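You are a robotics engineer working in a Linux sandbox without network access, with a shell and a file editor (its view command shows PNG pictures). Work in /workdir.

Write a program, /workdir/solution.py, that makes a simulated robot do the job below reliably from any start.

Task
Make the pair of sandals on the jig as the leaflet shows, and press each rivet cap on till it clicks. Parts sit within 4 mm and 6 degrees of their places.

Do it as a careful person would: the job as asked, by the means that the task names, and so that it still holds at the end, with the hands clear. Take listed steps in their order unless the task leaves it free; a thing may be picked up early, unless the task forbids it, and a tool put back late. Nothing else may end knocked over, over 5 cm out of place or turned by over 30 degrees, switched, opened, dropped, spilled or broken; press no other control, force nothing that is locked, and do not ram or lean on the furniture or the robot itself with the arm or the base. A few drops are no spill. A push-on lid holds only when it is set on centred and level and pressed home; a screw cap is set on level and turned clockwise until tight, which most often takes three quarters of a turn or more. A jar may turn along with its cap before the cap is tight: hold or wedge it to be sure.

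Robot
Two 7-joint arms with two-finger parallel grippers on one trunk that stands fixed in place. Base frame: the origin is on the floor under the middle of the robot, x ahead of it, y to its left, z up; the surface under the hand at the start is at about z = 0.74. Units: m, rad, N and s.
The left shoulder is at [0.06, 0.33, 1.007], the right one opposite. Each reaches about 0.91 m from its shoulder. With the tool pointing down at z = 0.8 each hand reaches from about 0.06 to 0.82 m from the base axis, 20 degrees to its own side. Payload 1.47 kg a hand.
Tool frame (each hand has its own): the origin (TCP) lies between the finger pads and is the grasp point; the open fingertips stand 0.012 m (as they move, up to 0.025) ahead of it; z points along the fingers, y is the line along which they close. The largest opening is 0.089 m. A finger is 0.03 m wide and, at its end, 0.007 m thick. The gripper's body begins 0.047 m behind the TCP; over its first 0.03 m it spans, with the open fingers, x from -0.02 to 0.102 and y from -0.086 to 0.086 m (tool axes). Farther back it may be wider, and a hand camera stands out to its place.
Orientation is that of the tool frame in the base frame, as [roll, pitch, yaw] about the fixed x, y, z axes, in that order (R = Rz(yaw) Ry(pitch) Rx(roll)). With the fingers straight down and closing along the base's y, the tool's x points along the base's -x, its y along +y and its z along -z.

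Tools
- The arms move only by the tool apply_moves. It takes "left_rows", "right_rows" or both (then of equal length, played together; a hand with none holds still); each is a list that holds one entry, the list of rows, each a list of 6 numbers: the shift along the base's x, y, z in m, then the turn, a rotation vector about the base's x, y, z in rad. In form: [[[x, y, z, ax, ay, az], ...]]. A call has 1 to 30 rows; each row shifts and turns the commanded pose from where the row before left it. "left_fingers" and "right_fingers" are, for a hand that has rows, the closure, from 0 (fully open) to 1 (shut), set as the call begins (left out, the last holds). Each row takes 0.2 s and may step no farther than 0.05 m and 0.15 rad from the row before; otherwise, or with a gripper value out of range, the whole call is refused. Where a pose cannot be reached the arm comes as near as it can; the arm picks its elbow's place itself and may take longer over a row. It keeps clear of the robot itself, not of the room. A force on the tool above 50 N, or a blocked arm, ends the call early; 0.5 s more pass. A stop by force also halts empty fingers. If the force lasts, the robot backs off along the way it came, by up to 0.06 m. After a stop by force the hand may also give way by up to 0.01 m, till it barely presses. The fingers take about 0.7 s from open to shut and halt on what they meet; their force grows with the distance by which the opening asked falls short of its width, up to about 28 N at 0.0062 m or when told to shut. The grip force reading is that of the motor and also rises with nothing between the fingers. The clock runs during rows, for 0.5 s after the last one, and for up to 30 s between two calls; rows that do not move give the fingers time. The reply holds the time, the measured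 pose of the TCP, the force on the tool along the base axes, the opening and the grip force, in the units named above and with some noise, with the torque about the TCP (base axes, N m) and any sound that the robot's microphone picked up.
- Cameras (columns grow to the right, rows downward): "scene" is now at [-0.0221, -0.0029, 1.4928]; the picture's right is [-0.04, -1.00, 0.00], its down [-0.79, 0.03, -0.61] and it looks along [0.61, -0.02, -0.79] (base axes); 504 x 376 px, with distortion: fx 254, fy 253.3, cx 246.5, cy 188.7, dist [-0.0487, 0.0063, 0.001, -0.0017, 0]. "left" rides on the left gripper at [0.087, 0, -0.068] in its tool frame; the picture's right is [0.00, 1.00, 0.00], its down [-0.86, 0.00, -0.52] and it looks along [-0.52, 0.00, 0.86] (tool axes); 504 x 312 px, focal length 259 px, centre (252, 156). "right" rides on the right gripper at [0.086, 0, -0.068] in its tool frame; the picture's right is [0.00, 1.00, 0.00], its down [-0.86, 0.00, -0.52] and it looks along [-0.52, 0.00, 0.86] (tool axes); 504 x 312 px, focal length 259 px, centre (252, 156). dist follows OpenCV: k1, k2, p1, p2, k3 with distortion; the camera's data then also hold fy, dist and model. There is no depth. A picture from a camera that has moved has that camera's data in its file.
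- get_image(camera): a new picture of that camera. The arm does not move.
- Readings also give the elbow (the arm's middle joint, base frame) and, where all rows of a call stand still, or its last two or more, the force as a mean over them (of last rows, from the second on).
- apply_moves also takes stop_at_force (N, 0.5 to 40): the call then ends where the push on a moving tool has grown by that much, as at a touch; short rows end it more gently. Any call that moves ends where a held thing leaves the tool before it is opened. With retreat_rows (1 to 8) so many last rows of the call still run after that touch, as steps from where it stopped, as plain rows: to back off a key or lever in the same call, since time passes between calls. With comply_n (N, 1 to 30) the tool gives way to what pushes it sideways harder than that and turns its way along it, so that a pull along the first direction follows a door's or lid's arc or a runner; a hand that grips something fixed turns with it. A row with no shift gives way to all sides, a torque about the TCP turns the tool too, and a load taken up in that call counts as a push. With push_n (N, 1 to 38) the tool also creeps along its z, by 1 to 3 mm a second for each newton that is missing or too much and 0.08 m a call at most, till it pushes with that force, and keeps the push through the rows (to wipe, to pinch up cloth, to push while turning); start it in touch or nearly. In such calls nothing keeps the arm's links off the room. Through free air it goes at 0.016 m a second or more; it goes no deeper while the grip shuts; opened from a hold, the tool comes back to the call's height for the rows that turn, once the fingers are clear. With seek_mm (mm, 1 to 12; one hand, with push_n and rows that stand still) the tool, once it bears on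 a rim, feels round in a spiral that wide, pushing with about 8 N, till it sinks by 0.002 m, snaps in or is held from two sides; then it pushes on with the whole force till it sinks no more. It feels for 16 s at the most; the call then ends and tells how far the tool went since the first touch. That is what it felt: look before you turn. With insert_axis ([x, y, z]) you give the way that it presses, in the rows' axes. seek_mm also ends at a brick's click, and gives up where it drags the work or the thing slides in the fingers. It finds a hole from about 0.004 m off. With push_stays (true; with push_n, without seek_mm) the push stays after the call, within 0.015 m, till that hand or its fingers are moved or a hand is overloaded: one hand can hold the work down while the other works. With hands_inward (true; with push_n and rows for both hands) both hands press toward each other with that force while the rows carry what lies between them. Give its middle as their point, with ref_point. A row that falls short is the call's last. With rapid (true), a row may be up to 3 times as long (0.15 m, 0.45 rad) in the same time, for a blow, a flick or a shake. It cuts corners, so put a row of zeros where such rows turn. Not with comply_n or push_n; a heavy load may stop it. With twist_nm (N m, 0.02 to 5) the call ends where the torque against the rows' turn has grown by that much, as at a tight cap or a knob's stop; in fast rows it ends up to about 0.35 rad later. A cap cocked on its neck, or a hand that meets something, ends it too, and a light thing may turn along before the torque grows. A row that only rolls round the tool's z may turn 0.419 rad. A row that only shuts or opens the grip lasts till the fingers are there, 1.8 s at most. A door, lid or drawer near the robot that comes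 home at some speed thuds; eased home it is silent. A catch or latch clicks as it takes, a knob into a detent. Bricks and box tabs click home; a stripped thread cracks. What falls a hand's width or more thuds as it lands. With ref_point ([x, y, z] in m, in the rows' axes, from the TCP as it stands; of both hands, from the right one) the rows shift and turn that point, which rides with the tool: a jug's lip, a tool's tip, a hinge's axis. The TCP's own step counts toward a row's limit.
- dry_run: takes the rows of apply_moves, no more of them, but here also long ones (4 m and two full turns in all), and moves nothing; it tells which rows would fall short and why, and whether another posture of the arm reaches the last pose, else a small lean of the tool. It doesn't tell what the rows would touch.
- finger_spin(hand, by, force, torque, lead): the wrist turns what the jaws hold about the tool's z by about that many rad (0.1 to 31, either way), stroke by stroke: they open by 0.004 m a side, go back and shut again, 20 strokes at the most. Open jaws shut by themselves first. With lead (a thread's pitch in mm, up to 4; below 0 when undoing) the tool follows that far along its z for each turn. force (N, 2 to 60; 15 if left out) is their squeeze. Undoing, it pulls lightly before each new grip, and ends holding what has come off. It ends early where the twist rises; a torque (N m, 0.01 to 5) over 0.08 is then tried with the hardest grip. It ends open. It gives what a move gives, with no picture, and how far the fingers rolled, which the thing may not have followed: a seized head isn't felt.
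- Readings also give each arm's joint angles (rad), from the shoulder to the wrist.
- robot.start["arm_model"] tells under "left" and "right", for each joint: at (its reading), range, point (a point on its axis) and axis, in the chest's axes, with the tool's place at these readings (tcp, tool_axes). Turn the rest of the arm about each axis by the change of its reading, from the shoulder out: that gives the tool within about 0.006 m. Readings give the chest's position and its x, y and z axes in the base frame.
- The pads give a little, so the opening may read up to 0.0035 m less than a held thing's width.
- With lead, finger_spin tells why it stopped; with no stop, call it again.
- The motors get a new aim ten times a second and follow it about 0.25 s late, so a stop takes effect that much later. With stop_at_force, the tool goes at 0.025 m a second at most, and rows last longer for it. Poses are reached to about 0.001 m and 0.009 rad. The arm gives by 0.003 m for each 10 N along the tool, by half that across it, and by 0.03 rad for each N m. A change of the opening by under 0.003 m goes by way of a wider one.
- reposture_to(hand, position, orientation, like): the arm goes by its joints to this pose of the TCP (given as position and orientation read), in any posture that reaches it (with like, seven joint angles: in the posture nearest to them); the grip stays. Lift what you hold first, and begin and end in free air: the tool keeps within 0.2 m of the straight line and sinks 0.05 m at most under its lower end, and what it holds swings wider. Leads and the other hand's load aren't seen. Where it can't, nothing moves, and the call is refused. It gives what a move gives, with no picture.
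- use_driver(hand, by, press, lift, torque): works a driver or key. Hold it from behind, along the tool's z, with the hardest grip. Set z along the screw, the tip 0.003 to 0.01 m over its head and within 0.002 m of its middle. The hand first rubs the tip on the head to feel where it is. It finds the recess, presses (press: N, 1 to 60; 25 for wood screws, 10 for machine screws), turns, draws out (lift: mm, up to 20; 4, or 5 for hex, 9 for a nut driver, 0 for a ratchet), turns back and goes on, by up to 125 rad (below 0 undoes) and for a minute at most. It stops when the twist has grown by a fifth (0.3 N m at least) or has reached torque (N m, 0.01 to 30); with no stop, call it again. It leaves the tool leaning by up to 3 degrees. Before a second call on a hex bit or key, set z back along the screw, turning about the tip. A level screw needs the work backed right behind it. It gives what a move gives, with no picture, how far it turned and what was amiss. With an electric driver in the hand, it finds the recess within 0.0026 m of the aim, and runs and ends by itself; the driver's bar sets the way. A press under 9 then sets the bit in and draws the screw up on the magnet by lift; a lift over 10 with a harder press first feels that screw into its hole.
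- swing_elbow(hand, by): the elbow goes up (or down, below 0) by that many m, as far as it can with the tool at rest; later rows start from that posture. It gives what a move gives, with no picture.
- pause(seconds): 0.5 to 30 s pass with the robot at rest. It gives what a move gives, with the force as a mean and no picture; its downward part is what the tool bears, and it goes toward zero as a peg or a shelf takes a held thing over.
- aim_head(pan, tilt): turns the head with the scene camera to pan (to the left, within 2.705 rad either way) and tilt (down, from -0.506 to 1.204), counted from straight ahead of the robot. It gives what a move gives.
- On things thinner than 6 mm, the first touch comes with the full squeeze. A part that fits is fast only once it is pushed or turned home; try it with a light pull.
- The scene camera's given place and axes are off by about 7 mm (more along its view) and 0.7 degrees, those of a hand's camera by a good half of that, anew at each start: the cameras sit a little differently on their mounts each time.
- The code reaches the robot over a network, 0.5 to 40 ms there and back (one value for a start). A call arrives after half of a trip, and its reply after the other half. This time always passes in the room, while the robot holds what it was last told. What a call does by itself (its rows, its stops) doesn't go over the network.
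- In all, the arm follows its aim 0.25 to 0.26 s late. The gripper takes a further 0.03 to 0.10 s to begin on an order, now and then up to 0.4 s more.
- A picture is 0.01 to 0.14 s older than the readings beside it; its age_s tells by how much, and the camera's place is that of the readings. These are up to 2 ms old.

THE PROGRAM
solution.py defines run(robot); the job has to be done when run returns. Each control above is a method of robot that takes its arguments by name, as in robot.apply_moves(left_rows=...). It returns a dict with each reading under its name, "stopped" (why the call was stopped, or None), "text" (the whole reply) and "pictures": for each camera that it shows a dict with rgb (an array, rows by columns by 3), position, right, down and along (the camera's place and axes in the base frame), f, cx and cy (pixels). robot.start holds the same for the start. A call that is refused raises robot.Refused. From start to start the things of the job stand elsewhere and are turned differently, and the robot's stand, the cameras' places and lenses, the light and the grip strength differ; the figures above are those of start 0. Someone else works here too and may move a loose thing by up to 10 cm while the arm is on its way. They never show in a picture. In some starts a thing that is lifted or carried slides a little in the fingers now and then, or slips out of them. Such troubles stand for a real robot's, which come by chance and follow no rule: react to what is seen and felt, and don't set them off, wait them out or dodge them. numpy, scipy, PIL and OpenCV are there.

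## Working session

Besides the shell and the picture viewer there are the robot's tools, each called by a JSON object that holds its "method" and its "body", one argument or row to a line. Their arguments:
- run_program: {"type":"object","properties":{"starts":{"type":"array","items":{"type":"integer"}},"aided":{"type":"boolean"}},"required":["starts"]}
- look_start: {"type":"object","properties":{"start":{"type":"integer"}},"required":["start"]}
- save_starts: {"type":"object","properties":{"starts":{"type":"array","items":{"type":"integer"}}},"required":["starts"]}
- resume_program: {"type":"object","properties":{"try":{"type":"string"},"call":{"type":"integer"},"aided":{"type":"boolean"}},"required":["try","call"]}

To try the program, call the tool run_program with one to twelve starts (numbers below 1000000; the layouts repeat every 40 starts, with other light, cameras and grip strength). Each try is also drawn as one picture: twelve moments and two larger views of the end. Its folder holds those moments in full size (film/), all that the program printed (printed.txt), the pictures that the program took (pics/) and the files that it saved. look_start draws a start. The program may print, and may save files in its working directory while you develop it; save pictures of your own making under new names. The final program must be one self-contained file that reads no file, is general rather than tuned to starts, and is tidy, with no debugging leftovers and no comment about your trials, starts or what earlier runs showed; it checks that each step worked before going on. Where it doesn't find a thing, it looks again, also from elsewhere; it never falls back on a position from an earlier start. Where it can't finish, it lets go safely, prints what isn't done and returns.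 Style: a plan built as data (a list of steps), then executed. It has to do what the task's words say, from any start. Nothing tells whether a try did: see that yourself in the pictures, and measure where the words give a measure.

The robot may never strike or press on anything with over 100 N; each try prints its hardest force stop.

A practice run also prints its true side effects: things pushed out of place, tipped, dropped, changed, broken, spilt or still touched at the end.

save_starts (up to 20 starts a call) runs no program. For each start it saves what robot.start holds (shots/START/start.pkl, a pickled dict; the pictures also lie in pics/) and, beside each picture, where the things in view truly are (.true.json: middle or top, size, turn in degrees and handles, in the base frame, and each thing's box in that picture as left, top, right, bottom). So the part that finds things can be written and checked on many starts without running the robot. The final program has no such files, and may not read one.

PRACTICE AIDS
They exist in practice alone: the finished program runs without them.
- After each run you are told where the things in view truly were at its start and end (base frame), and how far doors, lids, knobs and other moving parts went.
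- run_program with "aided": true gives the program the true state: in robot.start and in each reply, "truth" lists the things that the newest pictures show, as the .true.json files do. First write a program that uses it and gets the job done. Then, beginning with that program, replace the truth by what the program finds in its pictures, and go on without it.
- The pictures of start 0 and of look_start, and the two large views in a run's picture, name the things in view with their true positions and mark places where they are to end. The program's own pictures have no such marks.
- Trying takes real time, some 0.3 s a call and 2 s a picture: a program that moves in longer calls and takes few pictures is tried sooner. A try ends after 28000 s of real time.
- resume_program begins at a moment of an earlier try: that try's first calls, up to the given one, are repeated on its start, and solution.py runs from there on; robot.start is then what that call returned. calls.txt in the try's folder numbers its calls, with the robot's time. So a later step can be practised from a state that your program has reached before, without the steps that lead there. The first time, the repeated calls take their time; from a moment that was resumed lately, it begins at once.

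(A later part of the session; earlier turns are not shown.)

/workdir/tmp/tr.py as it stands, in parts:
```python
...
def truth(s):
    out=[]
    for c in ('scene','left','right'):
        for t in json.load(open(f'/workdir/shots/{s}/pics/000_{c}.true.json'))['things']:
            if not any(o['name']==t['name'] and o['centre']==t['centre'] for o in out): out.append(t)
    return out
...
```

```bash
cd /workdir && cat tmp/tr.py tmp/st.py tmp/dev.py tmp/t1.py && cd tmp && python3 -c "
from tr import *
import json
t=truth(0)
print(json.dumps(t)[:3000])
"; ls ../runs
```

```text
import json,collections
import numpy as np
def truth(s):
    out=[]
    for c in ('scene','left','right'):
        for t in json.load(open(f'/workdir/shots/{s}/pics/000_{c}.true.json'))['things']:
            if not any(o['name']==t['name'] and o['centre']==t['centre'] for o in out): out.append(t)
    return out
if __name__=='__main__':
    by=collections.defaultdict(list)
    for s in range(40):
        T=truth(s)
        if len(T)!=16: print(s,len(T),collections.Counter(t['name'] for t in T))
        for t in T: by[t['name']].append((s,t))
    for n,l in by.items():
        c=np.array([t['centre'] for s,t in l])
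        print(n,len(l),c.min(0),c.max(0),set(tuple(t['size']) for s,t in l))
        if 'cap' in n:
            print([(s,t['tilt'],t['centre']) for s,t in l if t['tilt']>0])
        elif 'strap' in n:
            print([(s,t['tilt'],t['centre'],t['yaw']) for s,t in l if t['tilt']>0 or t['centre'][0]>0.56 or t['centre'][0]<0.40])
        else: print([(s,t['centre'][0],t['centre'][1],t['yaw'])+((t['tilt'],) if t['tilt'] else ()) for s,t in l])
import sys,pickle,glob,os,io,types,builtins,time
import numpy as np
def load(run,step,shot=None):
    """the current solution.py's code with a run's saved state"""
    d=glob.glob('/workdir/runs/'+run+'*')[0]
    os.makedirs('/workdir/tmp/w',exist_ok=True); os.chdir('/workdir/tmp/w')
    m=types.ModuleType('sol'); sys.modules['sol']=m
    exec(compile(open('/workdir/solution.py').read(),'/workdir/solution.py','exec'),m.__dict__)
    m.log=lambda *a:None
    import re
    L=open(d+'/log.txt').read(); pre=L[:L.index(f'(step {step},')]
    ns=re.findall(r'pic v(\d+)',pre)
    rd=pickle.load(open(d+f'/v{ns[-1] if ns else "000"}.pkl','rb'))[1]
    job=m._restore(open(d+f'/state{step:02d}.pkl','rb').read(),types.SimpleNamespace(start=rd))
    return m,job
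import sys,pickle,glob,time; sys.path[:0]=['/workdir/src','/workdir/tmp']
from see import *
np.set_printoptions(precision=4,suppress=True,linewidth=170)
RUN='/workdir/runs/008_start0/'
def loadv(n,cal=None,run=RUN):
    pic,rd,tr=pickle.load(open(run+n+'.pkl','rb'))
    v=View(pic)
    h=min(('left','right'),key=lambda h:np.linalg.norm(np.array(rd[h+'_position'])-pic['position']))
    v.tool=Pose(rd[h+'_position'],Rotation.from_euler('xyz',rd[h+'_orientation']).as_matrix()); v.h=h; v.rd=rd
    if cal: v.correct(cal[h][0]).balance(cal[h][1])
    v.hide_fingers(v.tool,rd[h+'_width'])
    return v
def rect(v,F,x0,x1,y0,y1,res=0.0002):
    X,Y=np.meshgrid(np.arange(x0,x1,res),np.arange(y1,y0,-res))
    uv=v.project(F(np.stack([X,Y,X*0],-1))).astype(np.float32)
    return cv2.remap(v.rgb,uv[...,0],uv[...,1],cv2.INTER_CUBIC)
def save(im,n='a'): cv2.imwrite(f'/workdir/tmp/{n}.png',np.clip(im,0,255).astype(np.uint8)[...,::-1])
def overlay(v,shape,pose,sc=3,pad=15,reach=2,size=None):
    i,px,n=visible_edges(v,shape,pose); _,fd,_,w=match_edges(v,shape,pose,reach)
    a=v.project(pose(shape.points)); lo=np.maximum(a.min(0)-pad,0).astype(int); hi=np.minimum(a.max(0)+pad,v.rgb.shape[1::-1]).astype(int)
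    if (hi<=lo+2).any(): return np.zeros((size or 10,size or 10,3),np.uint8)
    if size: sc=size/(hi-lo).max()
    c=v.rgb*(0.7+0.3*v.clear[...,None])+(1-v.clear[...,None])*[0,0,40]
    im=cv2.resize(np.clip(c[lo[1]:hi[1],lo[0]:hi[0]],0,255).astype(np.uint8),None,fx=sc,fy=sc,interpolation=cv2.INTER_CUBIC)
    for p,f,ww in zip(px,fd,w): cv2.circle(im,tuple(np.round(((p-lo+0.5)*sc-0.5)*16).astype(int)),22,(0,255,0) if ww>0.5 and np.linalg.norm(p-f)<1.2 else (255,0,255),-1,cv2.LINE_AA,4)
    return im
def tile(ims,cols):
    h=max(i.shape[0] for i in ims); w=max(i.shape[1] for i in ims)
    M=np.zeros((h*((len(ims)+cols-1)//cols),w*cols,3),np.float32)
    for k,i in enumerate(ims): M[k//cols*h:k//cols*h+i.shape[0],k%cols*w:k%cols*w+i.shape[1]]=i
    return M
def contour(mask,x0,y1,res,pt):
    cs=cv2.findContours(mask.astype(np.uint8),cv2.RETR_LIST,cv2.CHAIN_APPROX_NONE)[0]
    cs=[np.c_[x0+c[:,0,0]*res,y1-c[:,0,1]*res] for c in cs if len(c)>300]
    cs=[c for c in cs if cv2.pointPolygonTest(np.float32(c),pt,False)>0]
    c=min(cs,key=len)
    return c if cv2.contourArea(np.float32(c),True)>0 else c[::-1]
def lv(run,n,raw=False):
    pic,rd,tr,cal,jig=pickle.load(open(f'/workdir/runs/{run}/v{n:03d}.pkl','rb'))
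    v=View(pic); v.rd=rd; v.truth=tr
    v.jig=Pose(*jig) if jig else None
    if cal is None: return v
    h=min(('left','right'),key=lambda h:np.linalg.norm(np.array(rd[h+'_position'])-pic['position']))
    v.tool=Pose(rd[h+'_position'],Rotation.from_euler('xyz',rd[h+'_orientation']).as_matrix()); v.h=h; v.opening=rd[h+'_width']
    if not raw: v.correct(cal[0]).balance(cal[1])
    return v.hide_fingers(v.tool,rd[h+'_width'])
from dev import *
import os
run=[os.path.basename(r) for r in glob.glob('/workdir/runs/'+sys.argv[1]+'*')][0]
ims=[]
for n in map(int,sys.argv[2:]):
    v=lv(run,n); ims.append(v.rgb)
save(tile(ims,3))
[{"name": "left-foot sandal sole", "centre": [0.623, 0.248, 0.764], "size": [0.107, 0.2, 0.03], "yaw": -91.0, "tilt": 0, "foot_top_z": [0.749, 0.779], "box": [162, 164, 191, 198]}, {"name": "left-foot cork footbed", "centre": [0.709, 0.391, 0.754], "size": [0.106, 0.2, 0.01], "yaw": 83.0, "tilt": 0, "foot_top_z": [0.749, 0.759], "box": [126, 153, 153, 182]}, {"name": "red toe strap", "centre": [0.464, 0.377, 0.763], "size": [0.104, 0.026, 0.029], "yaw": 29.0, "tilt": 0, "foot_top_z": [0.749, 0.778], "box": [125, 202, 139, 225]}, {"name": "brown instep strap", "centre": [0.474, 0.165, 0.772], "size": [0.094, 0.02, 0.047], "yaw": -85.0, "tilt": 0, "foot_top_z": [0.749, 0.796], "box": [181, 199, 208, 213]}, {"name": "right-foot sandal sole", "centre": [0.65, -0.2, 0.764], "size": [0.107, 0.2, 0.03], "yaw": -90.0, "tilt": 0, "foot_top_z": [0.749, 0.779], "box": [278, 150, 306, 189]}, {"name": "right-foot cork footbed", "centre": [0.65, -0.332, 0.754], "size": [0.106, 0.2, 0.01], "yaw": -90.0, "tilt": 0, "foot_top_z": [0.749, 0.759], "box": [309, 151, 339, 188]}, {"name": "red toe strap", "centre": [0.439, -0.378, 0.76], "size": [0.104, 0.026, 0.029], "yaw":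 -132.0, "tilt": 6, "foot_top_z": [0.74, 0.78], "box": [337, 203, 364, 223]}, {"name": "brown instep strap", "centre": [0.469, -0.268, 0.772], "size": [0.094, 0.02, 0.047], "yaw": -173.0, "tilt": 0, "foot_top_z": [0.749, 0.796], "box": [313, 196, 325, 218]}, {"name": "rivet cap", "centre": [0.415, -0.016, 0.745], "size": [0.013, 0.013, 0.009], "yaw": 85.0, "tilt": 0, "foot_top_z": [0.74, 0.749]}, {"name": "rivet cap", "centre": [0.408, 0.161, 0.745], "size": [0.013, 0.013, 0.009], "yaw": 162.0, "tilt": 0, "foot_top_z": [0.74, 0.749]}, {"name": "rivet cap", "centre": [0.525, 0.166, 0.754], "size": [0.013, 0.013, 0.009], "yaw": -128.0, "tilt": 0, "foot_top_z": [0.749, 0.758]}, {"name": "rivet cap", "centre": [0.444, 0.006, 0.754], "size": [0.013, 0.013, 0.009], "yaw": -84.0, "tilt": 0, "foot_top_z": [0.749, 0.758]}, {"name": "rivet cap", "centre": [0.431, -0.08, 0.745], "size": [0.013, 0.013, 0.009], "yaw": -12.0, "tilt": 0, "foot_top_z": [0.74, 0.749]}, {"name": "rivet cap", "centre": [0.525, -0.346, 0.754], "size": [0.013, 0.013, 0.009], "yaw": -124.0, "tilt": 0, "foot_top_z": [0.749, 0.758]}, {"name": "rivet cap", "centre": [0.41, 0.059, 0.746], "size": [0.013, 0.013, 0.009], "yaw": -83.0, "tilt": 85, "foot_top_z": [0.738, 0.755]}, {"name": "rivet cap", "centre": [0.457, -0.189, 0.754], "size": [0.013, 0.013, 0.009], "yaw": -112.0, "tilt": 0, "foot_top_z": [0.749, 0.758]}]
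002_start1
004_start0
005_start0
006_start0
007_start0
007_start16
008_start0
009_start0
009_start35
010_start35
011_start1
011_start19
011_start2
011_start28
012_start5
013_start5
014_start5
015_start5
016_start5
017_start5
```

```bash
cd /workdir/tmp && python3 - <<'E'
from tr import *
for s in range(40):
    T=truth(s)
    jig=None
    o=[]
    for t in T:
        if 'cap' in t['name'] and t['tilt']>0: o.append(('cap',t['tilt'],t['centre']))
        if 'strap' in t['name'] and t['tilt']>10: o.append((t['name'][:3],t['tilt'],t['centre']))
    xs=[t['centre'][0] for t in T]
    print(s,len(T),'x %.2f-%.2f'%(min(xs),max(xs)),o)
E
cd /workdir; W=150 ./L 017 | head -120
```

```text
0 16 x 0.41-0.71 [('cap', 85, [0.41, 0.059, 0.746])]
1 16 x 0.36-0.60 [('red', 90, [0.391, -0.443, 0.753]), ('cap', 88, [0.362, -0.05, 0.746])]
2 16 x 0.36-0.62 [('cap', 180, [0.369, -0.221, 0.745])]
3 12 x 0.30-0.78 []
4 16 x 0.41-0.65 [('red', 14, [0.423, -0.118, 0.76]), ('cap', 180, [0.422, 0.269, 0.745])]
5 14 x 0.33-0.76 [('red', 27, [0.348, 0.403, 0.759])]
6 16 x 0.41-0.72 [('cap', 180, [0.422, -0.04, 0.745])]
7 16 x 0.36-0.65 [('cap', 180, [0.375, 0.291, 0.745])]
8 16 x 0.36-0.60 [('cap', 180, [0.371, 0.214, 0.745])]
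9 16 x 0.32-0.56 []
10 16 x 0.31-0.58 [('cap', 90, [0.313, -0.141, 0.746])]
11 14 x 0.28-0.52 []
12 16 x 0.36-0.61 [('cap', 89, [0.385, -0.222, 0.746])]
13 16 x 0.31-0.63 []
14 16 x 0.25-0.73 []
15 16 x 0.41-0.65 []
16 14 x 0.23-0.73 []
17 16 x 0.36-0.60 []
18 16 x 0.36-0.60 [('cap', 180, [0.37, 0.206, 0.745])]
19 16 x 0.36-0.60 [('bro', 90, [0.359, -0.14, 0.75]), ('cap', 180, [0.371, -0.235, 0.745])]
20 13 x 0.30-0.83 []
21 14 x 0.33-0.55 []
22 16 x 0.36-0.66 [('cap', 88, [0.363, -0.003, 0.746])]
23 16 x 0.37-0.68 []
24 15 x 0.34-0.57 []
25 15 x 0.22-0.76 []
26 16 x 0.36-0.65 [('cap', 180, [0.374, -0.252, 0.745])]
27 16 x 0.31-0.58 []
28 14 x 0.26-0.76 [('bro', 90, [0.258, 0.0, 0.75])]
29 16 x 0.41-0.68 []
30 14 x 0.28-0.74 []
31 16 x 0.36-0.60 [('red', 18, [0.422, -0.359, 0.76]), ('cap', 180, [0.367, 0.095, 0.745])]
32 16 x 0.31-0.56 [('red', 90, [0.311, 0.333, 0.753]), ('cap', 85, [0.313, -0.179, 0.746])]
33 11 x 0.23-0.74 []
34 16 x 0.31-0.55 []
35 13 x 0.21-0.74 [('bro', 90, [0.206, 0.349, 0.75])]
36 16 x 0.35-0.62 []
37 15 x 0.37-0.60 []
38 16 x 0.32-0.59 []
39 15 x 0.32-0.57 []
== cap 1 of the left sandal (step 12, call 282, cpu 1)
      bore [ 0.   -0.01  1.  ] [array([], dtype=float64), array([-0.23])]
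   seen cap 0.84 [0.3578 0.2511 0.7528] tilt 0  None
      bore [ 0.01 -0.01  1.  ] [array([], dtype=float64), array([-0.22, -0.15])]
   seen cap 0.82 [0.3576 0.251  0.7528] tilt 0 confirmed [0.97, 0.9]
move right cap seat [0.583 0.117 0.818]
   held cap 1.0 [ 0.2 -0.   0.   0.   7.4  0. ] [-7.9 -0.  25.1]
   held cap 0.93 [ 0.   0.2  0.  -0.   2.4  0. ] [-7.9  0.2 25.1]
   jig [-0.   0.9  0.   0.   0.  -0.3] 0.95
   held cap 0.85 [ 0.1 -0.  -0.  -0.  -6.4  0. ] [-7.8  0.2 25.1]
   jig [-0.1  0.1  0.  -0.  -0.  -0.9] 0.5
   inserted [0. 0.] [-0.6 -0.7  0.9  1.2  0.5 -2.6]
   pressed [-0.4 -0.4 -0.2  1.2  3.5 -2.6] ['snap']
== cap 2 of the left sandal (step 13, call 305, cpu 3)
      bore [-0.  0.  1.] [array([], dtype=float64), array([-0.39])]
   seen cap 0.83 [0.3244 0.1088 0.7438] tilt 0  None
      bore [-0.  0.  1.] [array([], dtype=float64), array([-0.39, -0.1 ])]
   seen cap 0.86 [0.3242 0.1089 0.7438] tilt 0 confirmed [0.97, 0.99]
move right cap seat [0.582 0.015 0.818]
   held cap 1.0 [-0.8 -0.   0.  -0.   1.8  0. ] [-8.9 -0.  22.8]
   held cap 0.6 [ 0.1  0.   0.  -0.   2.8  0. ] [-8.8 -0.  22.8]
   jig [ 0.4 -0.1 -0.  -0.  -0.  -0.3] 0.93
   held cap 0.93 [-0.1 -0.  -0.   0.  -5.7 -0. ] [-8.9 -0.  22.7]
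   jig [-0.1 -0.  -0.  -0.  -0.   0.4] 0.99
   inserted [0. 0.] [-0.2  1.1  0.1 -2.2  0.4 -1.4]
   pressed [ 0.5  1.5  0.3 -2.2  1.6  0.6] []
   tips [ 1.3  0.2 -0.2  5.  -0.   2. ] ['snap']
== cap 3 of the left sandal (step 14, call 331, cpu 5)
      bore [0.   0.01 1.  ] [array([], dtype=float64), array([-0.37])]
   seen cap 0.81 [0.3297 0.0233 0.7438] tilt 0  None
      bore [0.   0.01 1.  ] [array([], dtype=float64), array([-0.38, -0.1 ])]
   seen cap 0.86 [0.3296 0.0235 0.7438] tilt 0 confirmed [0.94, 1.0]
move right cap seat [0.508 0.113 0.818]
   held cap 0.99 [-0.4 -0.  -0.   0.  -1.3 -0. ] [-9.4 -0.  22.5]
   held cap 1.0 [-0.   0.1 -0.  -0.  -4.9 -0. ] [-9.4  0.1 22.4]
   jig [ 0.2  1.2 -0.  -0.   0.   0.1] 1.0
   held cap 0.91 [ 0.1 -0.  -0.   0.  -6.7  0. ] [-9.3  0.1 22.4]
   jig [ 0.3  0.2 -0.  -0.   0.  -0.3] 0.83
   inserted [0. 0.] [ 0.4  0.9  4.2 -2.1  1.6  1.7]
   held cap 0.77 [-0.  -0.  -0.   0.  -5.6 -0. ] [-9.3  0.1 22.4]
   jig [ 0.2  0.2 -0.  -0.   0.  -0.2] 0.99
   inserted [0. 0.] [ 0.  -0.8  0.9 -2.1  0.6  1.6]
   pressed [-0.1 -0.6  0.9 -0.1 -4.6 -0.5] []
   tips [ 0.6 -0.2  1.4 -2.   4.   0. ] ['snap']
== cap 4 of the left sandal (step 15, call 361, cpu 8)
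      bore [0.01 0.   1.  ] [array([], dtype=float64), array([-0.19])]
   seen cap 0.89 [ 0.3128 -0.0874  0.7438] tilt 0  None
      bore [-0.  0.  1.] [array([], dtype=float64), array([-0.3 , -0.24])]
   seen cap 0.79 [ 0.3136 -0.0877  0.7438] tilt 0 confirmed [0.88, 0.99]
move right cap seat [0.508 0.021 0.818]
   held cap 1.0 [-1.1 -0.   0.  -0.   5.4  0. ] [-8.8 -0.  23.9]
   held cap 0.85 [ 0.2  0.1 -0.   0.  -5.8 -0. ] [-8.6  0.  23.9]
   jig [ 0.3  0.  -0.  -0.   0.   0.1] 1.0
   held cap 0.95 [-0.1 -0.1 -0.  -0.  -8.5  0. ] [-8.7 -0.  23.8]
   jig [ 0.7 -0.  -0.  -0.  -0.  -0.4] 0.93
   inserted [0. 0.] [-0.2  0.2  3.2 -0.2  1.6  3.4]
   held cap 0.89 [-0.2 -0.  -0.  -0.  -1.1  0. ] [-8.9 -0.  23.8]
   jig [ 0.6 -0.  -0.  -0.  -0.  -0.6] 0.88
   inserted [0. 0.] [ 1.6 -0.4  3.6 -0.1  1.6 -5.5]
   held cap 0.92 [ 0.1 -0.  -0.  -0.  -4.1  0. ] [-8.8 -0.1 23.8]
   jig [ 0.6 -0.  -0.  -0.  -0.  -0.8] 0.84
   inserted [1.3 0. ] [ 0.5 -1.4  3.7  4.  -3.6  3.9]
   held cap 0.93 [-0.   0.1 -0.   0.  -1.5  0. ] [-8.9 -0.  23.8]
   jig [ 0.6 -0.  -0.  -0.  -0.  -0.3] 0.97
   inserted [-1.3  0. ] [ 0.5  1.2  0.1 -2.5 -3.6  3.3]
   pressed [-0.2  1.1 -0.4 -2.5 -3.6  1.3] ['snap']
== cap 1 of the right sandal (step 16, call 400, cpu 11)
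      bore [-0. -0.  1.] [array([], dtype=float64), array([-0.13])]
   seen cap 0.9 [ 0.3521 -0.3868  0.7528] tilt 0  None
      bore [-0. -0.  1.] [array([], dtype=float64), array([-0.12, -0.18])]
   seen cap 0.88 [ 0.3522 -0.3869  0.7528] tilt 0 confirmed [0.98, 0.95]
move right cap seat [ 0.582 -0.006  0.818]
   held cap 1.0 [-1.6 -0.  -0.   0.   0.9 -0. ] [-9.5 -0.  23.5]
   held cap 0.78 [-0.   0.1 -0.   0.  -2.7  0. ] [-9.5  0.1 23.5]
   jig [-0.   0.1 -0.   0.  -0.  -0.2] 0.97
   held cap 0.71 [-0.2 -0.  -0.  -0.  -3.8  0. ] [-9.7 -0.1 23.5]
   jig [-0.1  0.1 -0.   0.  -0.  -0.2] 1.0
   inserted [0. 0.] [-0.6  1.8  3.4 -0.3  1.6  2.3]
   held cap 0.81 [-0.1 -0.  -0.  -0.  -6.1 -0. ] [-9.6 -0.  23.5]
   jig [-0.1  0.  -0.   0.  -0.  -0.2] 1.0
   inserted [0. 0.] [ 0.8 -0.2  3.3  2.6  1.6  2.3]
   held cap 0.74 [ 0.1  0.  -0.   0.  -5.6 -0. ] [-9.6  0.  23.4]
   jig [-0.3  0.1 -0.   0.   0.  -0.2] 0.98
   inserted [1.3 0. ] [-0.5  1.1  3.4  2.6 -6.6 -6.8]
   held cap 0.79 [ 0.1  0.  -0.  -0.  -6.9 -0. ] [-9.5 -0.  23.4]
   jig [ 0.1 -0.   0.   0.  -0.  -0. ] 1.0
   inserted [-1.3  0. ] [ 0.5 -1.9  0.  -6.4  1.5  2.1]
   pressed [ 0.8 -2.3 -1.3 -6.4  0.3  0.1] ['snap']
== cap 2 of the right sandal (step 17, call 440, cpu 17)
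      bore [-0.   -0.01  1.  ] [array([], dtype=float64), array([-0.34])]
   seen cap 0.91 [ 0.4307 -0.3309  0.7528] tilt 0  None
      bore [-0. -0.  1.] [array([], dtype=float64), array([-0.38, -0.25])]
   seen cap 0.85 [ 0.4308 -0.3311  0.7528] tilt 0 confirmed [0.97, 0.94]
move right cap seat [ 0.582 -0.108  0.818]
   held cap 1.0 [-2.5 -0.  -0.   0.   0.3  0. ] [-11.6  -0.   23.2]
   held cap 0.81 [ 0.  -0.   0.   0.   1.1 -0. ] [-11.6  -0.   23.2]
   jig [ 0.5  0.  -0.   0.  -0.   0.2] 0.98
   held cap 0.99 [-0.1 -0.  -0.   0.  -6.7  0. ] [-11.7  -0.1  23.1]
   jig [-0.2  0.  -0.   0.  -0.   0.4] 0.95
   inserted [0. 0.] [-0.9 -0.8  2.9 -0.8  1.5  0.2]
   held cap 0.85 [ 0.1 -0.  -0.   0.  -6.5 -0. ] [-11.7  -0.1  23.1]
   jig [-0.2  0.3 -0.  -0.  -0.   0.1] 0.93
   inserted [0. 0.] [ 0.1 -0.9  3.2  5.7  1.5  0.6]
   held cap 0.96 [ 0.  -0.  -0.   0.  -5.5 -0. ] [-11.6  -0.1  23.1]
   jig [-0.3  0.4 -0.  -0.  -0.   0.7] 0.94
   inserted [1.3 0. ] [-0.1 -0.9  3.3 -2.9 -3.7 -2. ]
   held cap 0.98 [ 0.1  0.  -0.   0.  -5.4 -0. ] [-11.6  -0.1  23.1]
   jig [-0.1  0.1 -0.   0.  -0.   0.7] 0.95
   inserted [-1.3  0. ] [-0.5  0.2  3.2  2.5 -3.8 -2. ]
   held cap 0.91 [-0.  -0.  -0.   0.  -3.4 -0. ] [-11.6  -0.1  23. ]
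   jig [-0.3  0.1 -0.   0.   0.   0. ] 0.94
   inserted [0.  1.2] [-1.  -0.8  3.2 -3.2  6.4 -1.6]
   held cap 0.85 [ 0.1 -0.  -0.   0.  -3.7  0. ] [-11.5  -0.1  23. ]
   jig [ 0.1  0.4 -0.  -0.  -0.   0.5] 0.97
   inserted [ 0.  -1.2] [ 1.6  0.5  3.7  0.6 -3.8  7.3]
   held cap 0.85 [-0.   0.  -0.   0.  -2.7 -0. ] [-11.5  -0.1  23. ]
   jig [-0.2  0.3  0.  -0.  -0.   0.6] 0.97
   inserted [2.4 0. ] [ 1.1 -2.   3.6  3.3 -3.8 -1.9]
   held cap 1.0 [ 0.2  0.  -0.   0.  -6.6 -0. ] [-11.4  -0.1  23. ]
   jig [ 0.2  0.4  0.  -0.  -0.   0.3] 0.98
```

```bash
cd /workdir && ls runs/014_start5 | grep -v '^v[0-9]' | head -40; ls runs/014_start5/film | head -20; python3 - <<'E'
import cv2,numpy as np
ims=[cv2.imread(f'/workdir/shots/{s}/pics/000_scene.png') for s in (5,16,35,20)]
cv2.imwrite('/workdir/tmp/a.png',np.vstack([np.hstack(ims[:2]),np.hstack(ims[2:])]))
E
```

```text
calls.txt
film
film.png
log.txt
pics
printed.txt
solution.py
state00.pkl
state01.pkl
state02.pkl
state03.pkl
state04.pkl
state05.pkl
state06.pkl
state07.pkl
state08.pkl
state09.pkl
state10.pkl
state11.pkl
state12.pkl
00_0s.png
01_22s.png
02_48s.png
03_67s.png
04_92s.png
05_122s.png
06_147s.png
07_186s.png
08_222s.png
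09_266s.png
10_331s.png
11_373s.png
```

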